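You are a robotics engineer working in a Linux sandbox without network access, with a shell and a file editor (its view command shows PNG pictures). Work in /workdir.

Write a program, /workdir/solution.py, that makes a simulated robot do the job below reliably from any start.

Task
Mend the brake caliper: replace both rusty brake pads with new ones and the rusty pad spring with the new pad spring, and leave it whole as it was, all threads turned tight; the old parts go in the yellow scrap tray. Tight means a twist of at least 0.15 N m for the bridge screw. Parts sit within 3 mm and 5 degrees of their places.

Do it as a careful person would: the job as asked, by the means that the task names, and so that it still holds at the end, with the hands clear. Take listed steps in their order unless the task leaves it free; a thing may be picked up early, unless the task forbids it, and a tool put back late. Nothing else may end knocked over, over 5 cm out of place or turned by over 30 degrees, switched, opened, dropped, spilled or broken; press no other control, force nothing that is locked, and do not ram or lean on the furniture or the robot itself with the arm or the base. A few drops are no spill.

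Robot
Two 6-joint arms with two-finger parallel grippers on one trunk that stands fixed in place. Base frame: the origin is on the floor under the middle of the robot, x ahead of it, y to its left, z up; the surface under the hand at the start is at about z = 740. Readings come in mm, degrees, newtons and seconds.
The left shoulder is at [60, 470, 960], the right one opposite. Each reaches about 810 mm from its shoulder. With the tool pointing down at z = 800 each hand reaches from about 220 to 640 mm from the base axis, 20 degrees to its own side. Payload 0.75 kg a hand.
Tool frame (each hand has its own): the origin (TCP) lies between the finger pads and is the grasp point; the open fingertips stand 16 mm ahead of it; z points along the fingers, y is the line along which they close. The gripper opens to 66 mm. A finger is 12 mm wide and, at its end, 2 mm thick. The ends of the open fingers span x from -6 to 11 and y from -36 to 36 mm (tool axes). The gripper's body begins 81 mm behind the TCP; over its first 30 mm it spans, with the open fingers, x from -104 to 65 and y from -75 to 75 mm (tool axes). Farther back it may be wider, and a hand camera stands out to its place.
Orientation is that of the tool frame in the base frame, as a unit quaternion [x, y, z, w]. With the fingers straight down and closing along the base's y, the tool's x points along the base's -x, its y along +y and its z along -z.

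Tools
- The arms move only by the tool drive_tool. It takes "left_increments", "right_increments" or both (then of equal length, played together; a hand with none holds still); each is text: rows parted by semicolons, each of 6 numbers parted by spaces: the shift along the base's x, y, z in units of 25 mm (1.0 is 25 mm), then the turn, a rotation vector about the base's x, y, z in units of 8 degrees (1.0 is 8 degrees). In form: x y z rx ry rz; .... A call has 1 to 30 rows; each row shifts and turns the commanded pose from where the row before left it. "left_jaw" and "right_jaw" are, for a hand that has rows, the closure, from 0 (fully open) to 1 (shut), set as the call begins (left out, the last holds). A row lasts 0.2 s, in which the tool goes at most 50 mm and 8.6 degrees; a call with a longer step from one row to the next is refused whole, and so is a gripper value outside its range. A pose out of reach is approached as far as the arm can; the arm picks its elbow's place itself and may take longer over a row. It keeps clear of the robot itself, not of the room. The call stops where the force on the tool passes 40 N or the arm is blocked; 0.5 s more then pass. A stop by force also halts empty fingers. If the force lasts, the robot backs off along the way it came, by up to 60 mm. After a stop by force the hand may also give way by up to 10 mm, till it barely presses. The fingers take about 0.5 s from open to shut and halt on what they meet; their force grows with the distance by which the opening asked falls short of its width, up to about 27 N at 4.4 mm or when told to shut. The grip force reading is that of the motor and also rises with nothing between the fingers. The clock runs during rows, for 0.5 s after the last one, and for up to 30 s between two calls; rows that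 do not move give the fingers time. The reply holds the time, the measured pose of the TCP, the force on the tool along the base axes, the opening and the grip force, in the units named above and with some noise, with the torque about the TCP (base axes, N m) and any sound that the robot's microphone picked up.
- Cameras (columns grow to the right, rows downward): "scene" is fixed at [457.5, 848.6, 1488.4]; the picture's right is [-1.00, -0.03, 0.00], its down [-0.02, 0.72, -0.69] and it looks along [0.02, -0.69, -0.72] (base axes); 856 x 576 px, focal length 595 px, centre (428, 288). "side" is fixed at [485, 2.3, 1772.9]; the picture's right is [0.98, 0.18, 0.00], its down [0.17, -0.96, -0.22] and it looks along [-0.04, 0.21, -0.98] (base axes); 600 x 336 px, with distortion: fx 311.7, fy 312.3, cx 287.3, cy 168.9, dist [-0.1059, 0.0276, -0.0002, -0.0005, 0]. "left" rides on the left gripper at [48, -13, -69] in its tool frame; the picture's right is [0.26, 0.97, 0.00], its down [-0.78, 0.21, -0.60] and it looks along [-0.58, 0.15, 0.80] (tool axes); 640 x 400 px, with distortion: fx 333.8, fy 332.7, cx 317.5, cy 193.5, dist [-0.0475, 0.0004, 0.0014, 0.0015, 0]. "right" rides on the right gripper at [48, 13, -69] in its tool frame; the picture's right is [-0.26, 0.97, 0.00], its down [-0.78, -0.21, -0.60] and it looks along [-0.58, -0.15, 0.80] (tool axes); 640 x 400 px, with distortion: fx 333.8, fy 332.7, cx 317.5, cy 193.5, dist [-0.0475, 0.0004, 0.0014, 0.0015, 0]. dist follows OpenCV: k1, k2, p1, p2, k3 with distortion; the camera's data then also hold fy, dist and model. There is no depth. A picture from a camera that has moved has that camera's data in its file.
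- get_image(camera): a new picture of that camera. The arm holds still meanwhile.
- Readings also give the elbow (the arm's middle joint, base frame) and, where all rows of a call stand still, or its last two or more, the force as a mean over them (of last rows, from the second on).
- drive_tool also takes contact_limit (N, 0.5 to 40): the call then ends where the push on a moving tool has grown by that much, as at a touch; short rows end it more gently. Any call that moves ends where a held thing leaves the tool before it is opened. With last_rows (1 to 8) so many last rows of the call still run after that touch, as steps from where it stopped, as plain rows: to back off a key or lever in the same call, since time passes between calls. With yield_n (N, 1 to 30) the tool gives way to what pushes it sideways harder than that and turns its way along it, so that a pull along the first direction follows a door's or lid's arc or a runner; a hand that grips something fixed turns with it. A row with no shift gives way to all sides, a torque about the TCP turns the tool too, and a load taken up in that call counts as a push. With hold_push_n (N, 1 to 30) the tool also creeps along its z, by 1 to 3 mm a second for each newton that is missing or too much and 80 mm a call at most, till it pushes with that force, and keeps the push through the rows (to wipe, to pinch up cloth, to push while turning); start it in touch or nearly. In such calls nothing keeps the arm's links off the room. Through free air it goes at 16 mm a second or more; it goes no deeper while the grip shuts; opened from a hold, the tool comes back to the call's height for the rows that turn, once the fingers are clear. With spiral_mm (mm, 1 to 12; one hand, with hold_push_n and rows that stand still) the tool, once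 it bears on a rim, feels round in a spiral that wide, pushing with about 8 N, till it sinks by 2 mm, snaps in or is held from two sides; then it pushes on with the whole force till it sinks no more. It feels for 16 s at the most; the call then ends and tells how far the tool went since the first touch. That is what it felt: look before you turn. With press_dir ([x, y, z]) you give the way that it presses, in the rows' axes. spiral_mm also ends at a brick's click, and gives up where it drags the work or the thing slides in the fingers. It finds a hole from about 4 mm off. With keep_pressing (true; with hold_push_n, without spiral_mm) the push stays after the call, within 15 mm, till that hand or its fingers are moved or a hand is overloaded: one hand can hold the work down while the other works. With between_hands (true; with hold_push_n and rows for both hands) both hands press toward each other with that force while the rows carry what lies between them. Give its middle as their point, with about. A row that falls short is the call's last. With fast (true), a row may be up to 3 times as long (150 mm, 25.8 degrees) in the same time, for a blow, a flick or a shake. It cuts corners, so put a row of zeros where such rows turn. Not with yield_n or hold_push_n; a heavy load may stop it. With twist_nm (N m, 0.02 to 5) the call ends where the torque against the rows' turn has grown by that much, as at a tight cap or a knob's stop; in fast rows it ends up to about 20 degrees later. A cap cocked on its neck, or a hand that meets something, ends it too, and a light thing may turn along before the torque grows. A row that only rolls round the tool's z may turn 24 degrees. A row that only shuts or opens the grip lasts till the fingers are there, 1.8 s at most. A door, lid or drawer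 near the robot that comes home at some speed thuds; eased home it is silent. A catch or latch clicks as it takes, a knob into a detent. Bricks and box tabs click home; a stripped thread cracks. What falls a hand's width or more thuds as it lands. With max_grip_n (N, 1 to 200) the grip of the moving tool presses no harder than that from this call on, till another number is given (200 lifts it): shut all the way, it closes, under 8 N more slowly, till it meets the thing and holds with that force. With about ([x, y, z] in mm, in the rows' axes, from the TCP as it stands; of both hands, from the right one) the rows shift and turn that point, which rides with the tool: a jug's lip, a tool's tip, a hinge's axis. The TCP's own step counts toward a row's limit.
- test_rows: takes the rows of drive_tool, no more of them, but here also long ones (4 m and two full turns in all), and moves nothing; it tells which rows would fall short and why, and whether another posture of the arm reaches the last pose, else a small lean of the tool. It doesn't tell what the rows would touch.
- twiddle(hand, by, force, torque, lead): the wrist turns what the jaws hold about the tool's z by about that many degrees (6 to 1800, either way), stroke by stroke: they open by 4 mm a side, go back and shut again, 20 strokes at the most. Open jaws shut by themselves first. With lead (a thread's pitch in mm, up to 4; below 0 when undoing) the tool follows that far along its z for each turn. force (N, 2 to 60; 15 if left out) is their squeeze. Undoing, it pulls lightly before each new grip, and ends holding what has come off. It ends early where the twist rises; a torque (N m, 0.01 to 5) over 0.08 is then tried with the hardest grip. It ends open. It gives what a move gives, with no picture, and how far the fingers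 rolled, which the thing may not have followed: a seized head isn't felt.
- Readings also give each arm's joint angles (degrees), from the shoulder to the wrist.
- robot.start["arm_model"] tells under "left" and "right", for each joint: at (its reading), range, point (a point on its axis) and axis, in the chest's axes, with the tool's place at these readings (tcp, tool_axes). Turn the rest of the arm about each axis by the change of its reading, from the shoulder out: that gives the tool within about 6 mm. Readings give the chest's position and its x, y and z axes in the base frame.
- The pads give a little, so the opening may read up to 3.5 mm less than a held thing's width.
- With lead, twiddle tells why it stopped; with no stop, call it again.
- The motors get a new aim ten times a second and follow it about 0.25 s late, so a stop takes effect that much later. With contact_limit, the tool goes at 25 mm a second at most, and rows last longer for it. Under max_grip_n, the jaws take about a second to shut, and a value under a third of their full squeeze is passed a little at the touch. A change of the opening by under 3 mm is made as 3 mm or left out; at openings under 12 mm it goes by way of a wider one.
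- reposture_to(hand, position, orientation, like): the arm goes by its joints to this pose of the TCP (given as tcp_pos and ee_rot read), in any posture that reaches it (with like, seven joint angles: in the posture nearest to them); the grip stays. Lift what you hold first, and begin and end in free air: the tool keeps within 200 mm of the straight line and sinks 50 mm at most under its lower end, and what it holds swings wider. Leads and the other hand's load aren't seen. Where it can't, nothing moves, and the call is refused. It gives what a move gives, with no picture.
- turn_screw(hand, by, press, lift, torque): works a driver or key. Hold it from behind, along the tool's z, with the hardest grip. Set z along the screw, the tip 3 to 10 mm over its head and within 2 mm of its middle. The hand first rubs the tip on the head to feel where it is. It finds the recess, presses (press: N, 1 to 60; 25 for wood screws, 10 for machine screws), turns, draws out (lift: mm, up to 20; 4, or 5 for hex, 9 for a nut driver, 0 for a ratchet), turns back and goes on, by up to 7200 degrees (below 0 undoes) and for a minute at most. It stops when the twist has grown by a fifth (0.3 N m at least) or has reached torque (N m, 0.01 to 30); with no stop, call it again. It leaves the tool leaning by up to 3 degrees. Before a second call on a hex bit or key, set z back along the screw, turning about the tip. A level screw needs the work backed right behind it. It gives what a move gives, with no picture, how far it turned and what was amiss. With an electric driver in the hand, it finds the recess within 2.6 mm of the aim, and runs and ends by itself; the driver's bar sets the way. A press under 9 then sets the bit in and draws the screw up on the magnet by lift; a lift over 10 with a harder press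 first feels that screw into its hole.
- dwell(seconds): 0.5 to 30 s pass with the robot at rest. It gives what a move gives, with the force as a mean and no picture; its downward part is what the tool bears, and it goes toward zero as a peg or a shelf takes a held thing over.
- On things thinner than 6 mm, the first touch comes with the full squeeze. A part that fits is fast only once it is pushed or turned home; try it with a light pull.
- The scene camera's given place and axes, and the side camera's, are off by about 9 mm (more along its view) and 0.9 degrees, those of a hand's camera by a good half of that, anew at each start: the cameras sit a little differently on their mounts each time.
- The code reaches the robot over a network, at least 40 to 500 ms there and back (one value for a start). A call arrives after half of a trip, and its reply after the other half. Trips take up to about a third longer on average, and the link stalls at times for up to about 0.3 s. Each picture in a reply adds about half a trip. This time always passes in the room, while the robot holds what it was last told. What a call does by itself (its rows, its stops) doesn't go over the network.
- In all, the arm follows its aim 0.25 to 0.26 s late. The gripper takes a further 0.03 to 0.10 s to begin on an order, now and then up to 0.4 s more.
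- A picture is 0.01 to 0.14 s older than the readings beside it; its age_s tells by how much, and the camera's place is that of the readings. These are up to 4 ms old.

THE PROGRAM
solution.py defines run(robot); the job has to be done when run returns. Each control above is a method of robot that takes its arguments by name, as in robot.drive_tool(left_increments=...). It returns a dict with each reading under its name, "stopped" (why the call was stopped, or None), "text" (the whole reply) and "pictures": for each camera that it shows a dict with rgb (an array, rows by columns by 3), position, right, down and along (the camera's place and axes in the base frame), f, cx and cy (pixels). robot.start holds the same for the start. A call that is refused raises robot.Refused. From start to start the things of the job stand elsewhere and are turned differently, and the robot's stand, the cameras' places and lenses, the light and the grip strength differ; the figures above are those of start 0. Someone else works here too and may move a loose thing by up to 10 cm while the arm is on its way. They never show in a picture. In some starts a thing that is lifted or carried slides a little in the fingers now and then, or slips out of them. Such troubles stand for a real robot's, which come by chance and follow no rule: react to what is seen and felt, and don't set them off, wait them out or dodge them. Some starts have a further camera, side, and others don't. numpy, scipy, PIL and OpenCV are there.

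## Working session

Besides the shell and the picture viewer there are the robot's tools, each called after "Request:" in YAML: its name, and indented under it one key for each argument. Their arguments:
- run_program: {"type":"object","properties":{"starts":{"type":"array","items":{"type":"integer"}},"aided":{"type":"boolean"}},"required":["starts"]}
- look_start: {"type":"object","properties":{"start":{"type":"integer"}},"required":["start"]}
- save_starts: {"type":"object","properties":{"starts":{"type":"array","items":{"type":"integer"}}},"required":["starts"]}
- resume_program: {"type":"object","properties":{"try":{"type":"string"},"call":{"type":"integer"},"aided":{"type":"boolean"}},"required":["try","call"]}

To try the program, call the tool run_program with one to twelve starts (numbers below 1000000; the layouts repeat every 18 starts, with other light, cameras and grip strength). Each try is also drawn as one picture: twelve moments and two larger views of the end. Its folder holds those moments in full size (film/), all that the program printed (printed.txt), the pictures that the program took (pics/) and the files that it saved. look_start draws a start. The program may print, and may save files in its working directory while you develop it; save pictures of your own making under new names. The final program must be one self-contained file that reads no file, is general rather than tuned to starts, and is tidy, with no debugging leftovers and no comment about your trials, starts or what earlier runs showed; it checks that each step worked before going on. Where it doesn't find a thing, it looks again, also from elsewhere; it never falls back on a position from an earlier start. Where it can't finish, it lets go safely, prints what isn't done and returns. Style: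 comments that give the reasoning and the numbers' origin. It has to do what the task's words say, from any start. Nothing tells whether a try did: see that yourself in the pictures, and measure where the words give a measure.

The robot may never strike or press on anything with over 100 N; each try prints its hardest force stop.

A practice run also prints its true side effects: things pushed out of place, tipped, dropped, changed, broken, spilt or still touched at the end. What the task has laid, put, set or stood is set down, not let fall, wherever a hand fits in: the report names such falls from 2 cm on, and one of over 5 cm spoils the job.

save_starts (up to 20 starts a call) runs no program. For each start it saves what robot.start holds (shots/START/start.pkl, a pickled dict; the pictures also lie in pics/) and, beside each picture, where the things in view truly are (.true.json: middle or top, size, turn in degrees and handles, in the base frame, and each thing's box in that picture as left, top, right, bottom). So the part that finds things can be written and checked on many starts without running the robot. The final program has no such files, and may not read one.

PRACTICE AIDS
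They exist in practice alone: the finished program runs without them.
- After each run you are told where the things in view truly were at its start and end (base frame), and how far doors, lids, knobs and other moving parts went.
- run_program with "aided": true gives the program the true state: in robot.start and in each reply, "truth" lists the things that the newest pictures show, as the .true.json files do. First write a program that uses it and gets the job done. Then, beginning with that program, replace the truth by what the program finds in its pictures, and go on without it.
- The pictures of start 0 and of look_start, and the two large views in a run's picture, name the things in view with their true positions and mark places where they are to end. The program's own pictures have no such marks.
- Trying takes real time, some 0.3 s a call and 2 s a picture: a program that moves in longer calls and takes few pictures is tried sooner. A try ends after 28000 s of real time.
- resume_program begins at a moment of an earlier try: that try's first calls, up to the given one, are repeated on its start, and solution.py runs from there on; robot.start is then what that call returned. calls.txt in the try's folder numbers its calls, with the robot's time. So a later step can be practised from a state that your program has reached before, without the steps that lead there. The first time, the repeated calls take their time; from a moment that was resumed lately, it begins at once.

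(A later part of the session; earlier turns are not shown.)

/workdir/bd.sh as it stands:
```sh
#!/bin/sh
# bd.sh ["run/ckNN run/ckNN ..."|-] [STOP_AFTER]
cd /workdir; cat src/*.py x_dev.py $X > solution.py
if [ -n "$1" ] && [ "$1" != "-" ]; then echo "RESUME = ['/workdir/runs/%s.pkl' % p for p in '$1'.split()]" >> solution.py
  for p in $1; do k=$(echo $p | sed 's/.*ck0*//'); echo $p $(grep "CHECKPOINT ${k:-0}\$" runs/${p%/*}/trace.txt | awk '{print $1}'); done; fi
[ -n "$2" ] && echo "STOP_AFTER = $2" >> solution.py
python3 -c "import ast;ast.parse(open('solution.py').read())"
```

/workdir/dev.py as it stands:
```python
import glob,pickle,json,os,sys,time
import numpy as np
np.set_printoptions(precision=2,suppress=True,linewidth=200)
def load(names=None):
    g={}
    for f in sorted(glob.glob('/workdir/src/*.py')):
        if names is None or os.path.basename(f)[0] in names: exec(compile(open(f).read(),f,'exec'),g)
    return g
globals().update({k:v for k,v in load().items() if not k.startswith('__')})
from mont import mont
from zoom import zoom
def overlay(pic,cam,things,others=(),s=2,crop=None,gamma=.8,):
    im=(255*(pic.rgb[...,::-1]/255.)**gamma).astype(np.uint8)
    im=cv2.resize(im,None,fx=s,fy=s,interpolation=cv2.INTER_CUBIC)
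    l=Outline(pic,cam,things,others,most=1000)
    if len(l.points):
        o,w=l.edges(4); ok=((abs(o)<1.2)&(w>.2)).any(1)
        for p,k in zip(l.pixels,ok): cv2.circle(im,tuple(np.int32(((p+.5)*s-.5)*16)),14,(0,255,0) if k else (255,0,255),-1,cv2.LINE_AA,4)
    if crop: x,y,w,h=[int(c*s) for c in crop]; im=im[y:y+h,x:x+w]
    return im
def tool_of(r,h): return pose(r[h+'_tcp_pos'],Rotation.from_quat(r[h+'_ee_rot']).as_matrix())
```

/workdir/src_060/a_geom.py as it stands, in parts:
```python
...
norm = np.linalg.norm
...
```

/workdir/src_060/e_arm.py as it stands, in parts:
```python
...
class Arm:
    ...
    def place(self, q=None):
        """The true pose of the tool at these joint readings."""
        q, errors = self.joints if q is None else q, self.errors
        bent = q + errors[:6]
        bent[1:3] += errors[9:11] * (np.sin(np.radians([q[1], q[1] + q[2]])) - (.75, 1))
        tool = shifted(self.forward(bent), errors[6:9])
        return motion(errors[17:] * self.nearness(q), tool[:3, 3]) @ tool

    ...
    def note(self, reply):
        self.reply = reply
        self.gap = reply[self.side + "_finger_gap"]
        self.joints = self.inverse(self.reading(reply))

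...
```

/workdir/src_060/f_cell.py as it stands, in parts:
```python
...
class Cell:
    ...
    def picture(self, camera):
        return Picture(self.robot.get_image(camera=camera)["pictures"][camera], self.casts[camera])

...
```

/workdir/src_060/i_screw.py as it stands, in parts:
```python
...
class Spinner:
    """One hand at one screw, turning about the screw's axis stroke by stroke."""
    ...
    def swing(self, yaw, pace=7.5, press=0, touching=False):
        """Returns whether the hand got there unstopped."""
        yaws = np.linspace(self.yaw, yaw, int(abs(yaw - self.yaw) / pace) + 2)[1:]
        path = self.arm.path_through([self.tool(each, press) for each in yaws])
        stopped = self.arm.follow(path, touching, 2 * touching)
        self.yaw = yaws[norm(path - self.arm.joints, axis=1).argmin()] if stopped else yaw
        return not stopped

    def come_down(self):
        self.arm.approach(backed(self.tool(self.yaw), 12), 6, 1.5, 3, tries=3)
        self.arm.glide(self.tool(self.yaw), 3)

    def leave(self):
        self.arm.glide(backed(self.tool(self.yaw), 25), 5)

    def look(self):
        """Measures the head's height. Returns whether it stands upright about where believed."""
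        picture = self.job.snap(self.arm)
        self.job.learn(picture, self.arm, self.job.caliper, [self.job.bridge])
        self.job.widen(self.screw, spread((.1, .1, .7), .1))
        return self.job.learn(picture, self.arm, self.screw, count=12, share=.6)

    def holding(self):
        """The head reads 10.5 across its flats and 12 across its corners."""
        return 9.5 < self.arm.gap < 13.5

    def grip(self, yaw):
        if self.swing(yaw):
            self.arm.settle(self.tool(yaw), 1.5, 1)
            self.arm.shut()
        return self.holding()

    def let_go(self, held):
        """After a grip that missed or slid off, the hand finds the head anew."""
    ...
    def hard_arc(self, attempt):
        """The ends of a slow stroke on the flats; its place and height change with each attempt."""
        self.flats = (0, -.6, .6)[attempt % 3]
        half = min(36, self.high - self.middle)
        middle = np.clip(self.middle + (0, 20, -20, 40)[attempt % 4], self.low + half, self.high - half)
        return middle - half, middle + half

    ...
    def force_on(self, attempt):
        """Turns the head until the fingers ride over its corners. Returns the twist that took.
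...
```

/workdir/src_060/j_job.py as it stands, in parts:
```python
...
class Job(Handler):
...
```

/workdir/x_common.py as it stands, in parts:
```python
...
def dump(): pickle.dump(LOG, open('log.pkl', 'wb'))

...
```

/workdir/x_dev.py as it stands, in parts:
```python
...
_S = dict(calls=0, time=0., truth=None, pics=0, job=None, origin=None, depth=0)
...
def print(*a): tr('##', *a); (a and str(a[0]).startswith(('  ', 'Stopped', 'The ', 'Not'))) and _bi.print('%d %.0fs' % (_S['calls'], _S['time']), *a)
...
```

```bash
cd /workdir && cat tw.py x_tw.py; ls runs | tr '\n' ' ' | cut -c1-3000; for r in runs/058_*; do echo $r $(grep " twist" $r/trace.txt | awk '{print $4}' | tr '\n' ' '); done
```

```text
import sys,pickle
from dev import *
run=sys.argv[1];st=pickle.load(open('runs/%s/start.pkl'%run,'rb'))
class R: start=st
A={s:Arm(R,s) for s in('left','right')};seq=[];n=0
for e in pickle.load(open('runs/%s/fits.pkl'%run,'rb'))['drv']:
    if e['call']<int(sys.argv[2]): continue
    if e['touching'] and 0<len(e['aims'])<=5 and not e['held']: seq.append((-A[e['side']].forward(e['q'])[:3,2]@e['M'],e['gap'],(e['aim']-e['q'])[5]))
    elif seq:
        s=np.array(seq);seq=[]
        if len(s)==6 and s[0,1]>20: print(e['call'],'idle %.2f lag %.2f'%(s[:,0].mean(),s[:,2].mean()),end=' ')
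        elif len(s)==12:
            print(*['%d/%d/%d'%(round(m*100),round(l*10),round(g*10-100)) for m,g,l in s]);n+=1
            if n>=int(sys.argv[3]): break

def _yaw(job, screw):
    job.picture('scene'); p = screw.place()[:3, 3]
    t = min((t for t in _S['truth'] if t['name'] == 'bridge screw'), key=lambda t: norm(np.array(t['centre'][:2]) - p[:2]))
    return t['yaw']
def _loosen(job, s):
    for k in range(3):
        y = _yaw(job, s.screw)
        if y > -78: return y
        s.flats = .5; s.grip(y + 102); s.swing(32, 2.5, touching=True); s.let_go(s.holding())
    return _yaw(job, s.screw)
def _exp(job):
    screw = job.screws[1]
    s = Spinner(job, screw); s.come_down(); s.look(); y0 = _yaw(job, screw); print('   start', y0, s.arm.side, s.lean, s.low, s.high)
    lean0 = s.lean
    for lean, flats, pace in [(25, f, 2.5) for f in (-1.8, -1.2, -.6, 0, .6, 1.2, 1.8, 2.4)] + [(15, f, 2.5) for f in (-1.8, -1.2, -.6, 0, .6, 1.2, 1.8, 2.4)] + [(25, .5, 8), (25, .5, 1)]:
        s.lean = lean0; a = _loosen(job, s); s.lean = lean; s.flats = flats
        try:
            s.grip(30); g = s.arm.gap; m = s.arm.miss(s.tool(30))
            s.swing(-15, pace, 0, True); b = _yaw(job, screw)
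            print('  ', lean, flats, pace, 'from', a, 'to', b, 'gap', g, s.arm.gap, m[:3], s.arm.miss(s.tool(-15))[:3])
        except Trouble as e: print('  ', lean, e)
        s.lean = lean0; s.let_go(s.holding()); s.swing(0)
    s.leave()
Job.steps = lambda self: (_S.update(k=1), [('exp', lambda: _exp(self))])[1]
032_start15 032_start7 039_start0 039_start11 039_start19 039_start2 039_start21 039_start31 039_start34 039_start35 044_start18 044_start20 044_start22 044_start23 044_start25 044_start27 044_start30 044_start33 044_start37 044_start52 045_start36 045_start38 045_start40 045_start41 045_start45 045_start51 045_start55 045_start61 046_start100 046_start101 046_start102 046_start103 046_start104 046_start105 046_start106 046_start107 046_start108 046_start109 046_start110 046_start111 047_start110 048_start100 049_start110 050_start110 051_start112 051_start113 051_start114 051_start115 051_start116 051_start117 051_start118 051_start119 051_start120 051_start121 051_start122 051_start123 052_start112 053_start112 054_start0 054_start1 054_start11 054_start14 054_start15 054_start2 054_start3 054_start4 054_start5 054_start9 055_start0 056_start1 057_start0 057_start1 057_start13 057_start15 057_start6 057_start9 058_start124 058_start125 058_start126 058_start127 058_start128 058_start129 058_start130 058_start131 058_start132 058_start133 058_start134 058_start135 059_start136 059_start137 059_start138 059_start139 059_start140 059_start141 059_start142 059_start143 059_start144 059_start145 059_start146 059_start147 060_start141 060_start146 060_start148 060_start149 060_start150 060_start151 060_start152 060_start153 060_start154 060_start155 060_start156 060_start158 061_start160 061_start161 061_start162 061_start163 061_start164 061_start165 061_start166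 061_start167 061_start168 061_start169 061_start170 061_start171 
runs/058_start124 0.02 0.14 0.22 0.18 0.16 0.23 0.15 0.18 0.22 0.07 0.19 0.20 0.00 0.25 0.16 0.22
runs/058_start125 0.14 0.00 0.12 0.13 0.20 0.17 0.21 0.14 0.00 0.14 0.20 0.06 0.19 0.14 0.24 0.22
runs/058_start126 0.23 0.29 0.03 0.25 0.08 0.03 0.00 0.26 0.31 0.21
runs/058_start127 0.03 0.23 0.21 0.18 0.26 0.07 0.27 0.27 0.28
runs/058_start128 0.05 0.23 0.26 0.22 0.29 0.28 0.29
runs/058_start129 0.20 0.23 0.00 0.21 0.04 0.18 0.00 0.20 0.20 0.20
runs/058_start130 0.01 0.15 0.20 0.16 0.19 0.20 0.03 0.26 0.23 0.26
runs/058_start131 0.23 0.24 0.16 0.28 0.23 0.26 0.00 0.32
runs/058_start132 0.15 0.13 0.19 0.11 0.13 0.10 0.17 0.15 0.12 0.18 0.13 0.08 0.14 0.20 0.19 0.12 0.14 0.17 0.15 0.20
runs/058_start133 0.04 0.11 0.16 0.00 0.00 0.17 0.00 0.31 0.22 0.08 0.00 0.22 0.01 0.28 0.28 0.29
runs/058_start134 0.00 0.24 0.22 0.19 0.29 0.24 0.27
runs/058_start135 0.25 0.22 0.26 0.05 0.28 0.26 0.31
```

```bash
cd /workdir && cat > x_tq.py <<'E'

def _yaw(job, s):
    p = s.screw.place()[:3, 3]
    for cam in (s.arm.side, 'scene'):
        job.picture(cam)
        ts = [t for t in _S['truth'] if t['name'] == 'bridge screw' and norm(np.array(t['centre'][:2]) - p[:2]) < 40]
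        if ts: return ts[0]['yaw']
    return np.nan
def _tq(job, s, n=6):
    m = []
    for _ in range(n):
        s.arm.note(job.robot.dwell(seconds=.5)); m.append(-s.arm.place()[:3, 2] @ s.arm.reply[s.arm.side + '_moment'] / np.cos(np.radians(s.lean)))
    return np.mean(m), np.std(m)
def _exp(job):
    s = Spinner(job, job.screws[1]); s.come_down(); s.look(); print('   start', _yaw(job, s), s.arm.side, s.lean, s.low, s.high)
    def stroke(a, b, name, grip=True):
        s.swing(a + np.sign(a - b) * 4); 
        if grip: s.grip(a)
        out = []
        for yaw in np.linspace(a, b, 19)[1:]:
            s.swing(yaw, 3.1, touching=True); m, sd = _tq(job, s, 4)
            out.append('%d:%d' % (_yaw(job, s) if grip else yaw, round(m * 100)))
        print('  ', name, *out, 'sd %.3f' % sd, 'F %.0f' % s.arm.reply[s.arm.side + '_gripper_force'])
        s.let_go(s.holding() or not grip)
    lo, hi = s.hard_arc(0)
    stroke(lo, hi, 'undo')
    stroke(hi, lo, 'dry', False)
    stroke(hi, lo, 'tight')
    stroke(hi, lo, 'tight')
    s.leave()
Job.steps = lambda self: (_S.update(k=1), [('exp', lambda: _exp(self))])[1]
E
X=x_tq.py ./bd.sh "058_start132/ck01 058_start131/ck01 058_start125/ck01"
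```

```text
058_start132/ck01 78
058_start131/ck01 81
058_start125/ck01 88
```

Request:
resume_program:
  try: "058_start132"
  call: 78
  aided: true

```text
start 132: the program ran to its end; ended at 694 s after 460 calls; force stops 0; side effects: none; picture: runs/062_start132/film.png
truly, at the start (base frame, mm): new brake pad middle [498.0, -210.0, 776.0], turned -90.0 degrees; new brake pad middle [552.0, -210.0, 776.0], turned -90.0 degrees; new pad spring middle [417.0, -237.0, 746.0], turned 118.0 degrees; pad bridge middle [475.0, 50.0, 844.0], turned -90.0 degrees; bridge screw middle [475.0, 106.0, 843.0], turned -90.0 degrees; bridge screw middle [475.0, -6.0, 843.0], turned -90.0 degrees; rusty brake pad middle [456.0, 50.0, 816.0], turned -90.0 degrees; rusty brake pad middle [494.0, 50.0, 816.0], turned 90.0 degrees; rusty pad spring middle [475.0, 50.0, 836.0], turned -90.0 degrees; scrap top [485.0, 330.0, 744.0], turned -88.0 degrees; green t-handle hex key middle [320.0, -264.0, 800.0], turned -180.0 degrees; yellow scrap tray middle [485.0, 330.0, 760.0], turned -88.0 degrees; caliper leaflet middle [699.0, 202.0, 873.0], turned -87.0 degrees
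truly, at the end (base frame, mm): new brake pad middle [498.0, -210.0, 776.0], turned -90.0 degrees; new brake pad middle [552.0, -210.0, 776.0], turned -90.0 degrees; new pad spring middle [417.0, -237.0, 746.0], turned 118.0 degrees; pad bridge middle [475.0, 50.0, 844.0], turned -90.0 degrees; bridge screw middle [475.0, 106.0, 843.0], turned -90.0 degrees; bridge screw middle [475.0, -6.0, 843.0], turned -101.0 degrees; rusty brake pad middle [456.0, 50.0, 816.0], turned -90.0 degrees; rusty brake pad middle [494.0, 50.0, 816.0], turned 90.0 degrees; rusty pad spring middle [475.0, 50.0, 836.0], turned -90.0 degrees; scrap top [485.0, 330.0, 744.0], turned -88.0 degrees; green t-handle hex key middle [320.0, -264.0, 800.0], turned -180.0 degrees; yellow scrap tray middle [485.0, 330.0, 760.0], turned -88.0 degrees
resume 058_start132/ck01.pkl 3.7
96 229s    start -90.0 left 20 -50 50
212 344s    undo -90:-1 -90:3 -90:6 -90:8 -90:9 -90:5 -89:4 -86:0 -81:1 -77:4 -73:4 -68:5 -64:4 -61:1 -56:9 -52:6 -48:5 -43:6 sd 0.012 F 20
305 450s    dry 32:-5 28:-3 24:-4 20:-7 16:-6 12:1 8:0 4:-4 0:-7 -4:-3 -8:2 -12:-3 -16:-5 -20:-1 -24:-1 -28:-1 -32:0 -36:-2 sd 0.007 F 0
418 564s    tight -47:-4 -51:-3 -55:-2 -59:-6 -63:-2 -67:1 -71:-1 -75:3 -79:2 -82:4 -86:5 -89:6 -92:7 -94:10 -96:12 -97:11 -97:9 -98:13 sd 0.033 F 20
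532 679s    tight -98:7 -99:5 -99:7 -99:6 -100:3 -100:7 -100:1 -100:-3 -100:-1 -100:-2 -99:-3 -99:-9 -99:-5 -99:6 -99:13 -100:15 -100:14 -101:14 sd 0.014 F 20
535 683s The caliper is mended.
calls 537 pics 58 sim 694s real 246s cpu 10s
```

Request:
resume_program:
  try: "058_start131"
  call: 81
  aided: true

```text
start 131: the program ran to its end; ended at 761 s after 466 calls; force stops 0; side effects: none; picture: runs/063_start131/film.png
truly, at the start (base frame, mm): new brake pad middle [498.0, -310.0, 776.0], turned -90.0 degrees; new brake pad middle [552.0, -310.0, 776.0], turned -90.0 degrees; new pad spring middle [435.0, -272.0, 746.0], turned 76.0 degrees; pad bridge middle [475.0, -50.0, 844.0], turned -90.0 degrees; bridge screw middle [475.0, 6.0, 843.0], turned -90.0 degrees; bridge screw middle [475.0, -106.0, 843.0], turned -90.0 degrees; rusty brake pad middle [456.0, -50.0, 816.0], turned -90.0 degrees; rusty brake pad middle [494.0, -50.0, 816.0], turned 90.0 degrees; rusty pad spring middle [475.0, -50.0, 836.0], turned -90.0 degrees; scrap top [485.0, 230.0, 744.0], turned -88.0 degrees; green t-handle hex key middle [320.0, -364.0, 800.0], turned -180.0 degrees; yellow scrap tray middle [485.0, 230.0, 760.0], turned -88.0 degrees
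truly, at the end (base frame, mm): new brake pad middle [498.0, -310.0, 776.0], turned -90.0 degrees; new brake pad middle [552.0, -310.0, 776.0], turned -90.0 degrees; new pad spring middle [435.0, -272.0, 746.0], turned 76.0 degrees; pad bridge middle [475.0, -50.0, 844.0], turned -90.0 degrees; bridge screw middle [475.0, 6.0, 843.0], turned -105.0 degrees; bridge screw middle [475.0, -106.0, 843.0], turned -90.0 degrees; rusty brake pad middle [456.0, -50.0, 816.0], turned -90.0 degrees; rusty brake pad middle [494.0, -50.0, 816.0], turned 90.0 degrees; rusty pad spring middle [475.0, -50.0, 836.0], turned -90.0 degrees; scrap top [485.0, 230.0, 744.0], turned -88.0 degrees; green t-handle hex key middle [320.0, -364.0, 800.0], turned -180.0 degrees; yellow scrap tray middle [485.0, 230.0, 760.0], turned -88.0 degrees
resume 058_start131/ck01.pkl 2.8
96 235s    start -90.0 left 20 -50 50
209 362s    undo -90:6 -90:4 -90:5 -92:10 -92:6 -90:-2 -87:-3 -82:-6 -78:2 -74:2 -70:0 -66:8 -62:5 -58:2 -54:-1 -50:3 -46:3 -42:0 sd 0.020 F 30
302 478s    dry 32:-1 28:-2 24:1 20:-1 16:0 12:-2 8:-4 4:-3 0:-2 -4:-3 -8:-3 -12:-3 -16:-4 -20:-2 -24:-2 -28:6 -32:-1 -36:-3 sd 0.022 F 0
416 606s    tight -46:-3 -50:-5 -54:-4 -58:-5 -62:-1 -66:-5 -70:0 -74:-3 -77:-2 -81:0 -85:1 -89:3 -92:6 -95:7 -98:9 -101:14 -103:13 -104:15 sd 0.026 F 30
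536 738s    tight -104:7 -105:15 -105:-4 -105:1 -105:-1 -105:-1 -105:-2 -105:-4 -105:-1 -105:-3 -105:-2 -105:3 -105:-3 -105:4 -105:-2 -105:-2 -105:-2 -105:-1 sd 0.024 F 24
544 750s The caliper is mended.
calls 546 pics 59 sim 761s real 287s cpu 16s
```

```bash
cd /workdir && for r in runs/058_* runs/059_* runs/060_* runs/051_* runs/046_*; do [ -f $r/trace.txt ] && echo $(basename $r) $(grep "spinner" $r/trace.txt | head -2 | awk '{print $4,$5,$6,$7}' | tr '\n' '|') F $(grep " shut 1[01]" $r/trace.txt | awk '{s+=$6;n++} END{if(n)printf "%.1f", s/n}'); done | column -c 200; cat src/c_parts.py
```

```text
# ---------------------------------------------------------------------------------------------
# The things of the job. Sizes are in mm, measured by fitting these solids to close pictures.
# Fixtures have their origin on the bench under their middle; loose parts as noted.
# ---------------------------------------------------------------------------------------------

BENCH = 740.        # height of the bench top, from the task
DECK = 96.          # the caliper's machined top face, over the bench
SCREW_SPAN = 56.    # each threaded hole lies this far along the caliper from its middle
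PAD_SEAT = 18.5     # a seated pad's middle lies this far from the disc's middle plane
PAD_HEIGHT = 76.    # and this high over the bench
SPRING_SEAT = 90.   # the spring lies on the pads' shoulders, between their tabs
HEAD_SEAT = 112.    # a tight screw's head bears on the bridge at this height
PITCH = 1.25        # M8
SCREW_FREE = 7.7    # a screw that has left its thread stands this much higher
TRAY_FLOOR = 4.

# Paint, then mean and deviation of colour_features() for it.
PAINTS = [(GREY, (-.1, 0, 0), (.3, .04, .07)), (DARK, (-1.3, 0, 0), (.35, .06, .08)),
          (YELLOW, (-.45, .17, -1.1), (.35, .08, .35)), (RED, (-.8, 1.0, -.5), (.3, .3, .2)),
          (RUST, (-1., .35, -.4), (.35, .1, .14)), (BLUE, (-.6, -.55, .85), (.35, .2, .25)),
          (TEAL, (-.85, -.45, .35), (.3, .13, .1)), (GREEN, (-.6, -.7, -.2), (.3, .2, .12))]


def across(points):
    """Lays an upright prism along x: its outline then spans y and z."""
    return points[:, [2, 0, 1]]


@lru_cache(maxsize=200)
def finger_shape(gap):
    """Both fingers at an opening, in the tool's axes: a wedge to the tip, and the bow behind it."""
    y = gap / 2
    wedge = np.vstack([box((-2, 8), (y, y + 1.7), [16]), box((-16.6, 16.1), (y + 4, y + 19.7), [-25])])
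    bow = np.vstack([box((-17.5, 17), (y + 4, y + 21), [-23]), box((-22, 20), [y + 38], [-36]),
                     box((-36, 27), (y + 9, y + 42), [-80])])
    return Shape([Solid(points * (1, side, 1), DARK, trust)
                  for side in (1, -1) for points, trust in ((wedge, 1), (bow, 0))])


@lru_cache(maxsize=70)
def hand_shape(gap):
    """What may touch things: the fingers, their rail, the motor, a camera on either side, the wrist."""
    y = gap / 2
    bow = np.vstack([box((-17.5, 17), (y + 4, y + 21), [-23]), box((-23, 23), (y + 6, y + 38), [-40]),
                     box((-19, 19), (y + 6, y + 42), [-80])])
    rail = np.vstack([box((-21, 21), (-75, 75), (-79, -103)), box((-24, 33), (-25, 25), (-79, -103))])
    housing = np.vstack([box([x], (-22, 22), [z]) for x, z in ((-103, -94), (-113, -117), (-72, -140),
                                                               (-25, -105), (-25, -140))])
    bodies = [bow, bow * (1, -1, 1), rail, box((-30, 30), (-32, 32), (-100, -190)), housing,
              box((36, 66), (-25, 25), (-65, -95)), box((-38, 38), (-38, 38), (-165, -240))]
    return Shape([*finger_shape(gap).solids[::2], *(Solid(points, DARK) for points in bodies)])


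def stand_shape():
    """The table that the arms stand on; it is higher than the bench."""
    return Shape([Solid(box((-200, 235), (-700, 700), (0, 150)), DARK, 0)])


def ring(points, halves, paint, trust):
    """Four solids that make up a convex body with an upright rectangular opening through it."""
    solids = []
    for side in (1, -1):
        for axis, half in enumerate(halves):
            outer = points[side * points[:, axis] > 0]
            inner = outer.copy()
            inner[:, axis] = side * half
            solids.append(Solid(np.vstack([outer, inner]), paint, trust))
    return solids


def caliper_shape():
    """Lengthwise along y. The window for the pads is 52 by 84; four pieces surround it."""
    face = slab(37.9, 67.7, 6.5, (DECK - .4, DECK - .2))
    body = np.vstack([slab(38, 67.8, 6.5, [DECK - .4]), slab(40.7, 70.5, 10, [DECK - 3.2]),
                      slab(41.7, 71.5, 10, (44, DECK - 6)), slab(38.7, 68.5, 10, [39])])
    solids = [Solid(box((-61.7, 61.7), (-103.8, 103.8), (0, 9.7)), TEAL),
              Solid(box((-10.5, 10.5), (-72, 72), (9, 74)), STEEL, 0),
              *ring(face, (26, 42), GREY, 1), *ring(body, (26.3, 42.3), RED, .3)]
    for side in (1, -1):
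        solids += [Solid(box((side * 26, side * 26.3), (-42, 42), (40, DECK - .4)), DARK, 0),
                   Solid(box((-26, 26), (side * 42, side * 42.3), (40, DECK - .4)), DARK, 0),
                   Solid(np.vstack([box((-10, 10), [side * 60, side * 72], (9, 57)),
                                    box((-10, 10), [side * 90], (9, 35))]), STEEL, 0),
                   Solid(disc(5.5, (DECK - 1, DECK + 4), (0, side * SCREW_SPAN), 3), STEEL, 0)]
        for end in (1, -1):
            piston = np.vstack([disc(20.7, (side * 36, side * 52.2), (end * 21, 66), 4),
                                disc(17.7, [side * 55.2], (end * 21, 66), 4)])
            solids += [Solid(across(piston), RED, .2),
                       Solid(across(disc(6.4, (side * 38, side * 50.4), (end * 58, 76), 3)), DARK, .1),
                       Solid(disc(5.3, (9.7, 14), (side * 49.3, end * 91.3), 3), STEEL, .3)]
    return Shape(solids)


def rack_shape():
    """The rack of new pads; its two slots run along y."""
    return Shape([Solid(box((-42, 42), (-50, 50), (0, 19.5)), DARK),
                  Solid(box((-42, 42), (-66, 66), (0, 3)), DARK),
                  *(Solid(disc(5.3, (3, 8), (0, y), 3), STEEL, .3) for y in (-58, 58))])


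def key_shape():
    """The hex key in its block, about the key's shaft; the block runs along +y."""
    handle = np.vstack([slab(37.7, 8.7, 6, (100, 112)), slab(34.7, 4.7, 3, (96, 116))])
    return Shape([Solid(box((-14, 14), (-16, 114), (0, 34.5)), GREY, 0),
                  Solid(box((-14, 14), (-32, 130), (0, 8)), GREY, 0),
                  *(Solid(disc(5.5, (8, 13), (0, y), 3), STEEL, 0) for y in (-24, 122)),
                  Solid(disc(3.2, (34, 90), count=3), DARK), Solid(handle, GREEN),
                  Solid(disc(6, (83.5, 98), count=3), GREEN, .2),
                  *(Solid(disc(4.6, (34.4, 34.6), (0, y)), DARK) for y in (62, 98))])


def tray_shape():
    """Lengthwise along y; its wall ends in a wider lip.

    The floor is made 2.5 mm too low, or a small error in height would bury a thin sheet in it."""
    wall = np.vstack([slab(83, 108, 10, [0]), slab(84, 109, 11, [36])])
    return Shape([Solid(slab(75, 100, 10, (0, TRAY_FLOOR - 2.5)), YELLOW, 0),
                  *ring(wall, (74, 99), YELLOW, 1), *ring(slab(88, 113, 17, (36, 40)), (77, 102), YELLOW, 1)])


def pad_shape(plate):
    """Origin in the middle of its 14 x 82 x 64 box; the lining faces +x, the tab is on top."""
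    return Shape([Solid(across(slab(41, 22.9, 4.2, (-7, -2.3), (0, -9.1), 4)), plate),
                  Solid(across(slab(13.9, 15.9, 4.5, (-7, -2.3), (0, 15.9), 4)), plate),
                  Solid(across(slab(38.5, 22, 4, (-2.3, 6.8), (0, -9), 4)), DIM, .15)])


def bridge_shape():
    """Origin between its feet, level with their soles; lengthwise along y."""
    bar = np.vstack([slab(13.05, 69.2, 13, (9, 15), count=7), slab(12, 68.2, 12, (8, 16), count=7)])
    return Shape([Solid(bar, YELLOW),
                  *(Solid(disc(11.9, (0, 8.5), (0, y)), YELLOW) for y in (-SCREW_SPAN, SCREW_SPAN))])


def screw_shape():
    """Origin under the head, 13 wide and 8 high; the M8 shank reaches 25 down from there."""
    return Shape([Solid(np.vstack([disc(6.5, (0, 7.5)), disc(5.9, [8.1])]), DARK),
                  Solid(disc(3.5, (-25, 0), count=4), DARK, .5)])


def spring_shape(paint):
    """Origin under its middle. A bent sheet: two flat wings along y and a hump between them."""
    solids = [Solid(box((-19, 19), (-8.2, 8.2), (11.8, 12.6)), paint)]
    for side in (1, -1):
        wall = np.vstack([box((-19, 19), (9.9, 10.7), [0]), box((-19, 19), (7.4, 8.2), [12.6])])
        solids += [Solid(points * (1, side, 1), paint) for points in (wall, box((-19, 19), (10.6, 40), (0, .8)))]
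    return Shape(solids)bash: column: command not found
```

```bash
cd /workdir && for r in runs/058_* runs/059_* runs/060_* runs/051_* runs/046_*; do [ -f $r/trace.txt ] && echo $(basename $r) $(grep "spinner" $r/trace.txt | head -2 | awk '{print $4,$5,$6,$7}' | tr '\n' '|') F $(grep " shut 1[01]" $r/trace.txt | awk '{s+=$6;n++} END{if(n)printf "%.1f", s/n}'); done | paste - - ; python3 - <<'E'
import pickle,glob
for f in sorted(glob.glob('/workdir/runs/058_*/fits.pkl')):
    d=pickle.load(open(f,'rb'))
    t=[x for x in d['fits'][-1]['truth'] or [] if x['name']=='bridge screw']
    print(f.split('/')[3], [(x['centre'],x['yaw']) for x in t])
print(t[0])
E
```

```text
058_start124 left 25 -60 60|right 0 -160 160| F 26.0	058_start125 left 20 -50 50|left 0 -160 160| F 22.0
058_start126 left 0 -160 160|left 0 -160 160| F 33.0	058_start127 right 0 -160 160|right 0 -160 160| F 31.0
058_start128 right 20 -50 50|left 0 -160 160| F 33.0	058_start129 right 25 -50 50|left 0 -160 160| F 27.0
058_start130 right 25 -55 55|left 0 -160 155| F 31.0	058_start131 left 20 -50 50|right 0 -160 160| F 29.9
058_start132 left 20 -50 50|left 0 -160 160| F 20.0	058_start133 right 20 -45 50|left 0 -160 160| F 33.0
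058_start134 right 25 -60 60|left 0 -160 160| F 33.0	058_start135 right 25 -50 50|right 0 -160 160| F 33.1
059_start136 right 20 -55 55|left 0 -160 160| F 32.9	059_start137 left 25 -60 60|right 0 -160 160| F 33.0
059_start138 left 25 -55 55|right 0 -160 160| F 26.0	059_start139 left 25 -60 60|right 0 -160 160| F 25.0
059_start140 right 25 -50 50|right 0 -160 160| F 33.0	059_start141 left 30 -55 55|left 0 -160 160| F 32.9
059_start142 left 20 -50 50|right 0 -160 160| F 32.9	059_start143 left 20 -50 50|left 0 -160 160| F 27.0
059_start144 left 0 -160 160|left 0 -160 160| F 28.0	059_start145 right 0 -160 160|right 0 -160 160| F 33.1
059_start146 right 20 -50 50|left 0 -160 160| F 33.0	059_start147 right 25 -50 50|left 0 -160 160| F 29.0
060_start141 left 30 -55 55|left 0 -160 160| F 33.1	060_start146 right 20 -50 50|left 0 -160 160| F 33.0
060_start148 right 25 -55 55|left 0 -160 160| F 23.9	060_start149 left 20 -50 50|right 0 -160 160| F 26.9
060_start150 left 20 -50 50|left 0 -160 160| F 26.1	060_start151 right 25 -55 55|left 0 -160 160| F 23.9
060_start152 right 20 -55 55|left 0 -160 160| F 32.9	060_start153 right 25 -50 50|right 0 -160 160| F 33.0
060_start154 right 20 -55 55|left 0 -160 160| F 33.1	060_start155 left 25 -60 60|right 0 -160 160| F 26.1
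060_start156 left 25 -55 55|right 0 -160 160| F 22.0	060_start158 right 25 -50 50|right 0 -160 160| F 32.9
051_start112 left 0 -160 160|right 25 -55 55| F 21.0	051_start113 left 20 -50 50|right 0 -160 160| F 22.9
051_start114 left 0 -160 160|left 20 -50 50| F 32.9	051_start115 left 0 -160 160|right 20 -50 50| F 25.1
051_start116 left 0 -160 160|right 20 -55 55| F 22.0	051_start117 right 25 -50 50|right 0 -160 160| F 33.0
051_start118 left 0 -160 160|right 20 -55 55| F 33.1	051_start119 right 0 -160 160|left 25 -60 60| F 24.0
051_start120 left 25 -55 55|right 0 -160 160| F 33.0	051_start121 left 25 -60 60|right 0 -160 160| F 30.0
051_start122 right 25 -50 50|right 0 -160 160| F 23.1	051_start123 left 0 -160 160|left 30 -55 55| F 22.0
046_start100 left 0 -160 160|right 20 -55 55| F 33.1	046_start101 left 25 -60 60|right 0 -160 160| F 29.9
046_start102 left 25 -55 55|right 0 -160 160| F 33.1	046_start103 left 25 -60 60|right 0 -160 160| F 33.0
046_start104 right 25 -50 50|right 0 -160 160| F 33.0	046_start105 left 0 -160 160|left 30 -55 55| F 33.0
046_start106 left 20 -50 50|right 0 -160 160| F 33.0	046_start107 left 0 -160 160|left 20 -50 50| F 33.1
046_start108 left 0 -160 160|left 0 -160 160| F 33.0	046_start109 right 0 -160 160|right 0 -160 160| F 28.0
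046_start110 left 0 -160 160|right 25 -55 55| F 23.1	046_start111 left 0 -160 160|right 25 -50 50| F 33.0
058_start124 [([475.0, 6.0, 843.0], -40.0), ([475.0, -106.0, 843.0], -101.0)]
058_start125 [([475.0, 106.0, 843.0], -98.0), ([475.0, -6.0, 843.0], 136.0)]
058_start126 [([475.0, 206.0, 844.0], -68.0), ([475.0, 94.0, 843.0], -18.0)]
058_start127 [([475.0, -94.0, 843.0], -40.0), ([475.0, -206.0, 843.0], -103.0)]
058_start128 [([475.0, 106.0, 843.0], -112.0), ([475.0, -6.0, 843.0], -39.0)]
058_start129 [([475.0, 106.0, 843.0], -105.0), ([475.0, -6.0, 843.0], 59.0)]
058_start130 [([475.0, 106.0, 843.0], -101.0), ([475.0, -6.0, 843.0], -156.0)]
058_start131 [([475.0, 6.0, 843.0], -162.0), ([475.0, -106.0, 843.0], -110.0)]
058_start132 [([475.0, 106.0, 844.0], -38.0), ([475.0, -6.0, 843.0], 149.0)]
058_start133 [([475.0, 106.0, 843.0], -106.0), ([475.0, -6.0, 843.0], 171.0)]
058_start134 [([475.0, 106.0, 843.0], -86.0), ([475.0, -6.0, 843.0], 8.0)]
058_start135 [([525.0, -44.0, 843.0], 140.0), ([525.0, -156.0, 843.0], -107.0)]
{'name': 'bridge screw', 'centre': [525.0, -44.0, 843.0], 'size': [13.0, 13.0, 33.0], 'yaw': 140.0, 'tilt': 0, 'foot_top_z': [827.0, 860.0]}
```

```bash
cd /workdir && cat > x_tq.py <<'E'

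_L = []
def _yaw(job, s):
    p = s.screw.place()[:3, 3]
    for cam in (s.arm.side, 'scene'):
        job.picture(cam)
        ts = [t for t in _S['truth'] if t['name'] == 'bridge screw' and norm(np.array(t['centre'][:2]) - p[:2]) < 40]
        if ts: return ts[0]['yaw']
    return np.nan
def _m(s): return -s.arm.place()[:3, 2] @ s.arm.reply[s.arm.side + '_moment'] / np.cos(np.radians(s.lean))
def _tq(job, s, n=3, sec=.5):
    m = [_m(s)]
    for _ in range(n):
        s.arm.note(job.robot.dwell(seconds=sec)); m.append(_m(s))
    return m
def _exp(job):
    s = Spinner(job, job.screws[0]); s.come_down(); s.look()
    def log(name, **k):
        _L.append(dict(name=name, hand=s.yaw, gap=s.arm.gap, q=s.arm.joints.copy(), aim=s.arm.aim.copy(), F=s.arm.reply[s.arm.side + '_gripper_force'], **k)); _pk.dump(_L, open('tq.pkl', 'wb'))
    def curve(a, b, name, grip=True):
        s.swing(a + np.sign(a - b) * 4)
        if grip: s.grip(a)
        for yaw in np.linspace(a, b, 25)[1:]:
            s.swing(yaw, 3.1, touching=True); log(name, m=_tq(job, s), y=_yaw(job, s) if grip else 0)
        s.let_go(s.holding() or not grip)
    def stroke(a, b, pace, press=0, step=None, sec=0):
        if s.grip(a):
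            for yaw in np.linspace(a, b, int(abs(a - b) / step) + 1)[1:] if step else [b]:
                s.swing(yaw, pace, press, True)
                if sec: s.arm.note(job.robot.dwell(seconds=sec))
                if s.arm.gap < 9.5: break
        ok = s.holding(); s.let_go(ok); return '%d%s' % (_yaw(job, s), '' if ok else '!')
    s.flats = 0
    stroke(-25, 25, 2.5)
    curve(36, -36, 'dry', False); curve(36, -36, 'tight')
    out = []
    for k in range(8):
        t = s.force_on(k); out.append('%d(%d)' % (_yaw(job, s), round(t * 100)))
    print('  F %.0f' % max(l['F'] for l in _L), 'curve', _L[-1]['y'], 'now', *out)
    s.flats = 0
    print('  long', *[stroke(150, -150, 7.5) for _ in range(3)], 'slow', *[stroke(40 + 20 * k, -40 + 20 * k, 3.1, step=4, sec=4) for k in range(2)])
    out = []
    for flats, press in ((-1.2, 0), (-2, 0), (1.2, 0), (2, 0), (0, 8), (0, -5)):
        s.flats = flats; out += ['%g/%g:' % (flats, press), *[stroke(70, -70, 3.1, press) for _ in range(2)]]
    print('  ', *out)
    s.leave()
Job.steps = lambda self: (_S.update(k=0), [('survey', self.survey), ('exp', lambda: _exp(self))])[1]
E
X=x_tq.py ./bd.sh
```

```text
(no output)
```

Request:
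run_program:
  starts: [132,112,125,156,126,127]
  aided: true

```text
start 132: the program ran to its end; ended at 1365 s after 786 calls; force stops 0; side effects: none; picture: runs/064_start132/film.png
truly, at the start (base frame, mm): new brake pad middle [498.0, -210.0, 776.0], turned -90.0 degrees; new brake pad middle [552.0, -210.0, 776.0], turned -90.0 degrees; new pad spring middle [417.0, -237.0, 746.0], turned 118.0 degrees; pad bridge middle [475.0, 50.0, 844.0], turned -90.0 degrees; bridge screw middle [475.0, 106.0, 843.0], turned -90.0 degrees; bridge screw middle [475.0, -6.0, 843.0], turned -90.0 degrees; rusty brake pad middle [456.0, 50.0, 816.0], turned -90.0 degrees; rusty brake pad middle [494.0, 50.0, 816.0], turned 90.0 degrees; rusty pad spring middle [475.0, 50.0, 836.0], turned -90.0 degrees; scrap top [485.0, 330.0, 744.0], turned -88.0 degrees; green t-handle hex key middle [320.0, -264.0, 800.0], turned -180.0 degrees; yellow scrap tray middle [485.0, 330.0, 760.0], turned -88.0 degrees; caliper leaflet middle [699.0, 202.0, 873.0], turned -87.0 degrees
truly, at the end (base frame, mm): new brake pad middle [498.0, -210.0, 776.0], turned -90.0 degrees; new brake pad middle [552.0, -210.0, 776.0], turned -90.0 degrees; new pad spring middle [417.0, -237.0, 746.0], turned 118.0 degrees; pad bridge middle [475.0, 50.0, 844.0], turned -90.0 degrees; bridge screw middle [475.0, 106.0, 843.0], turned -110.0 degrees; bridge screw middle [475.0, -6.0, 843.0], turned -89.0 degrees; rusty brake pad middle [456.0, 50.0, 816.0], turned -90.0 degrees; rusty brake pad middle [494.0, 50.0, 816.0], turned 90.0 degrees; rusty pad spring middle [475.0, 50.0, 836.0], turned -90.0 degrees; scrap top [485.0, 330.0, 744.0], turned -88.0 degrees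; green t-handle hex key middle [320.0, -264.0, 800.0], turned -180.0 degrees; yellow scrap tray middle [485.0, 330.0, 760.0], turned -88.0 degrees
542 792s   F 20 curve -97.0 now -99(16) -100(17) -101(16) -102(15) -103(18) -104(18) -104(10) -105(20)
667 1115s   long -105 -105! -106 slow -107 -107
782 1352s    -1.2/0: -108 -108 -2/0: -108 -108 1.2/0: -109 -109 2/0: -109! -109! 0/8: -109! -109! 0/-5: -110 -110
784 1355s The caliper is mended.
calls 786 pics 89 sim 1365s real 633s cpu 40s

start 112: the program ran to its end; ended at 1556 s after 823 calls; force stops 0; side effects: none; picture: runs/064_start112/film.png
truly, at the start (base frame, mm): new brake pad middle [498.0, -210.0, 776.0], turned -90.0 degrees; new brake pad middle [552.0, -210.0, 776.0], turned -90.0 degrees; new pad spring middle [430.0, -100.0, 746.0], turned 155.0 degrees; pad bridge middle [475.0, 50.0, 844.0], turned -90.0 degrees; bridge screw middle [475.0, 106.0, 843.0], turned -90.0 degrees; bridge screw middle [475.0, -6.0, 843.0], turned -90.0 degrees; rusty brake pad middle [456.0, 50.0, 816.0], turned -90.0 degrees; rusty brake pad middle [494.0, 50.0, 816.0], turned 90.0 degrees; rusty pad spring middle [475.0, 50.0, 836.0], turned -90.0 degrees; scrap top [485.0, 330.0, 744.0], turned -88.0 degrees; green t-handle hex key middle [320.0, -264.0, 800.0], turned -180.0 degrees; yellow scrap tray middle [485.0, 330.0, 760.0], turned -88.0 degrees
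truly, at the end (base frame, mm): new brake pad middle [498.0, -210.0, 776.0], turned -90.0 degrees; new brake pad middle [552.0, -210.0, 776.0], turned -90.0 degrees; new pad spring middle [430.0, -100.0, 746.0], turned 155.0 degrees; pad bridge middle [475.0, 50.0, 844.0], turned -90.0 degrees; bridge screw middle [475.0, 106.0, 843.0], turned -108.0 degrees; bridge screw middle [475.0, -6.0, 843.0], turned -89.0 degrees; rusty brake pad middle [456.0, 50.0, 816.0], turned -90.0 degrees; rusty brake pad middle [494.0, 50.0, 816.0], turned 90.0 degrees; rusty pad spring middle [475.0, 50.0, 836.0], turned -90.0 degrees; scrap top [485.0, 330.0, 744.0], turned -88.0 degrees; green t-handle hex key middle [320.0, -264.0, 800.0], turned -180.0 degrees; yellow scrap tray middle [485.0, 330.0, 760.0], turned -88.0 degrees
545 923s   F 22 curve -97.0 now -98(16) -99(13) -100(16) -101(15) -101(16) -102(13) -103(15) -103(19)
681 1278s   long -103! -104 -104! slow -103 -103
820 1542s    -1.2/0: -104 -104 -2/0: -104 -105 1.2/0: -105 -105 2/0: -105! -105! 0/8: -107 -108! 0/-5: -108! -108!
821 1544s The caliper is mended.
calls 823 pics 89 sim 1555s real 688s cpu 40s

start 125: the program ran to its end; ended at 1446 s after 811 calls; force stops 0; side effects: none; picture: runs/064_start125/film.png
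truly, at the start (base frame, mm): new brake pad middle [498.0, -210.0, 776.0], turned -90.0 degrees; new brake pad middle [552.0, -210.0, 776.0], turned -90.0 degrees; new pad spring middle [707.0, -196.0, 746.0], turned 125.0 degrees; pad bridge middle [475.0, 50.0, 844.0], turned -90.0 degrees; bridge screw middle [475.0, 106.0, 843.0], turned -90.0 degrees; bridge screw middle [475.0, -6.0, 843.0], turned -90.0 degrees; rusty brake pad middle [456.0, 50.0, 816.0], turned -90.0 degrees; rusty brake pad middle [494.0, 50.0, 816.0], turned 90.0 degrees; rusty pad spring middle [475.0, 50.0, 836.0], turned -90.0 degrees; scrap top [485.0, 330.0, 744.0], turned -88.0 degrees; yellow scrap tray middle [485.0, 330.0, 760.0], turned -88.0 degrees
truly, at the end (base frame, mm): new brake pad middle [498.0, -210.0, 776.0], turned -90.0 degrees; new brake pad middle [552.0, -210.0, 776.0], turned -90.0 degrees; new pad spring middle [707.0, -196.0, 746.0], turned 125.0 degrees; pad bridge middle [475.0, 50.0, 844.0], turned -90.0 degrees; bridge screw middle [475.0, 106.0, 843.0], turned -112.0 degrees; bridge screw middle [475.0, -6.0, 843.0], turned -89.0 degrees; rusty brake pad middle [456.0, 50.0, 816.0], turned -90.0 degrees; rusty brake pad middle [494.0, 50.0, 816.0], turned 90.0 degrees; rusty pad spring middle [475.0, 50.0, 836.0], turned -90.0 degrees; scrap top [485.0, 330.0, 744.0], turned -88.0 degrees; green t-handle hex key middle [320.0, -264.0, 800.0], turned -180.0 degrees; yellow scrap tray middle [485.0, 330.0, 760.0], turned -88.0 degrees
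546 848s   F 22 curve -98.0 now -100(16) -101(21) -103(15) -104(14) -105(18) -106(21) -107(21) -107(19)
680 1185s   long -108 -108! -108 slow -109 -109
808 1435s    -1.2/0: -110 -110 -2/0: -110 -111 1.2/0: -111 -111 2/0: -111! -111! 0/8: -111! -112! 0/-5: -112 -112!
809 1437s The caliper is mended.
calls 811 pics 91 sim 1446s real 655s cpu 42s

start 156: the program ran to its end; ended at 1330 s after 775 calls; force stops 0; side effects: none; picture: runs/064_start156/film.png
truly, at the start (base frame, mm): new brake pad middle [498.0, -310.0, 776.0], turned -90.0 degrees; new brake pad middle [552.0, -310.0, 776.0], turned -90.0 degrees; new pad spring middle [389.0, -192.0, 746.0], turned 111.0 degrees; pad bridge middle [475.0, -50.0, 844.0], turned -90.0 degrees; bridge screw middle [475.0, 6.0, 843.0], turned -90.0 degrees; bridge screw middle [475.0, -106.0, 843.0], turned -90.0 degrees; rusty brake pad middle [456.0, -50.0, 816.0], turned -90.0 degrees; rusty brake pad middle [494.0, -50.0, 816.0], turned 90.0 degrees; rusty pad spring middle [475.0, -50.0, 836.0], turned -90.0 degrees; scrap top [485.0, 230.0, 744.0], turned -88.0 degrees; green t-handle hex key middle [320.0, -364.0, 800.0], turned -180.0 degrees; yellow scrap tray middle [485.0, 230.0, 760.0], turned -88.0 degrees
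truly, at the end (base frame, mm): new brake pad middle [498.0, -310.0, 776.0], turned -90.0 degrees; new brake pad middle [552.0, -310.0, 776.0], turned -90.0 degrees; new pad spring middle [389.0, -192.0, 746.0], turned 111.0 degrees; pad bridge middle [475.0, -50.0, 844.0], turned -90.0 degrees; bridge screw middle [475.0, 6.0, 843.0], turned -89.0 degrees; bridge screw middle [475.0, -106.0, 843.0], turned -111.0 degrees; rusty brake pad middle [456.0, -50.0, 816.0], turned -90.0 degrees; rusty brake pad middle [494.0, -50.0, 816.0], turned 90.0 degrees; rusty pad spring middle [475.0, -50.0, 836.0], turned -90.0 degrees; scrap top [485.0, 230.0, 744.0], turned -88.0 degrees; green t-handle hex key middle [320.0, -364.0, 800.0], turned -180.0 degrees; yellow scrap tray middle [485.0, 230.0, 760.0], turned -88.0 degrees
527 760s   F 22 curve -84.0 now -98(13) -99(15) -101(23) -102(18) -102(17) -106(0) -106(20) -107(20)
649 1088s   long -107 -108 -108 slow -109 -110
772 1318s    -1.2/0: -110 -110 -2/0: -110 -111 1.2/0: -111! -111 2/0: -111 -111! 0/8: -111 -111 0/-5: -111! -111!
773 1320s The caliper is mended.
calls 775 pics 87 sim 1330s real 615s cpu 39s

start 126: the program ran to its end; ended at 1456 s after 774 calls; force stops 0; side effects: none; picture: runs/064_start126/film.png
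truly, at the start (base frame, mm): new brake pad middle [498.0, -110.0, 776.0], turned -90.0 degrees; new brake pad middle [552.0, -110.0, 776.0], turned -90.0 degrees; new pad spring middle [417.0, -27.0, 746.0], turned 41.0 degrees; pad bridge middle [475.0, 150.0, 844.0], turned -90.0 degrees; bridge screw middle [475.0, 206.0, 843.0], turned -90.0 degrees; bridge screw middle [475.0, 94.0, 843.0], turned -90.0 degrees; rusty brake pad middle [456.0, 150.0, 816.0], turned -90.0 degrees; rusty brake pad middle [494.0, 150.0, 816.0], turned 90.0 degrees; rusty pad spring middle [475.0, 150.0, 836.0], turned -90.0 degrees; scrap top [485.0, 430.0, 744.0], turned -88.0 degrees; yellow scrap tray middle [485.0, 430.0, 760.0], turned -88.0 degrees; caliper leaflet middle [774.0, 314.0, 873.0], turned -104.0 degrees
truly, at the end (base frame, mm): new brake pad middle [498.0, -110.0, 776.0], turned -90.0 degrees; new brake pad middle [552.0, -110.0, 776.0], turned -90.0 degrees; new pad spring middle [417.0, -27.0, 746.0], turned 41.0 degrees; pad bridge middle [475.0, 150.0, 844.0], turned -90.0 degrees; bridge screw middle [475.0, 206.0, 843.0], turned -121.0 degrees; bridge screw middle [475.0, 94.0, 843.0], turned -89.0 degrees; rusty brake pad middle [456.0, 150.0, 816.0], turned -90.0 degrees; rusty brake pad middle [494.0, 150.0, 816.0], turned 90.0 degrees; rusty pad spring middle [475.0, 150.0, 836.0], turned -90.0 degrees; scrap top [485.0, 430.0, 744.0], turned -88.0 degrees; green t-handle hex key middle [320.0, -164.0, 800.0], turned -180.0 degrees; yellow scrap tray middle [485.0, 430.0, 760.0], turned -88.0 degrees
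532 859s   F 33 curve -96.0 now -105(27) -107(25) -109(25) -111(28) -112(36) -113(26) -114(24) -115(30)
654 1201s   long -115 -116! -116 slow -118 -120
770 1443s    -1.2/0: -120 -121 -2/0: -121 -121 1.2/0: -121! -121 2/0: -120! -120! 0/8: -121! -121 0/-5: -121! -121
772 1446s The caliper is mended.
calls 774 pics 88 sim 1456s real 658s cpu 38s

start 127: the program ran to its end; ended at 1311 s after 768 calls; force stops 0; side effects: none; picture: runs/064_start127/film.png
truly, at the start (base frame, mm): new brake pad middle [498.0, -410.0, 776.0], turned -90.0 degrees; new brake pad middle [552.0, -410.0, 776.0], turned -90.0 degrees; new pad spring middle [593.0, -133.0, 746.0], turned -68.0 degrees; pad bridge middle [475.0, -150.0, 844.0], turned -90.0 degrees; bridge screw middle [475.0, -94.0, 843.0], turned -90.0 degrees; bridge screw middle [475.0, -206.0, 843.0], turned -90.0 degrees; rusty brake pad middle [456.0, -150.0, 816.0], turned -90.0 degrees; rusty brake pad middle [494.0, -150.0, 816.0], turned 90.0 degrees; rusty pad spring middle [475.0, -150.0, 836.0], turned -90.0 degrees; scrap top [485.0, 130.0, 744.0], turned -88.0 degrees; green t-handle hex key middle [320.0, -464.0, 800.0], turned -180.0 degrees; yellow scrap tray middle [485.0, 130.0, 760.0], turned -88.0 degrees
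truly, at the end (base frame, mm): new brake pad middle [498.0, -410.0, 776.0], turned -90.0 degrees; new brake pad middle [552.0, -410.0, 776.0], turned -90.0 degrees; new pad spring middle [593.0, -133.0, 746.0], turned -68.0 degrees; pad bridge middle [475.0, -150.0, 844.0], turned -90.0 degrees; bridge screw middle [475.0, -94.0, 843.0], turned -89.0 degrees; bridge screw middle [475.0, -206.0, 843.0], turned -116.0 degrees; rusty brake pad middle [456.0, -150.0, 816.0], turned -90.0 degrees; rusty brake pad middle [494.0, -150.0, 816.0], turned 90.0 degrees; rusty pad spring middle [475.0, -150.0, 836.0], turned -90.0 degrees; scrap top [485.0, 130.0, 744.0], turned -88.0 degrees; green t-handle hex key middle [320.0, -464.0, 800.0], turned -180.0 degrees
532 750s   F 32 curve -92.0 now -101(24) -103(24) -105(28) -106(25) -107(24) -108(27) -109(30) -110(23)
651 1073s   long -110 -111 -112 slow -113 -115
765 1300s    -1.2/0: -115 -116 -2/0: -116 -116 1.2/0: -117 -117 2/0: -116 -116! 0/8: -116! -116! 0/-5: -116 -116!
766 1302s The caliper is mended.
calls 768 pics 86 sim 1311s real 622s cpu 39s
```

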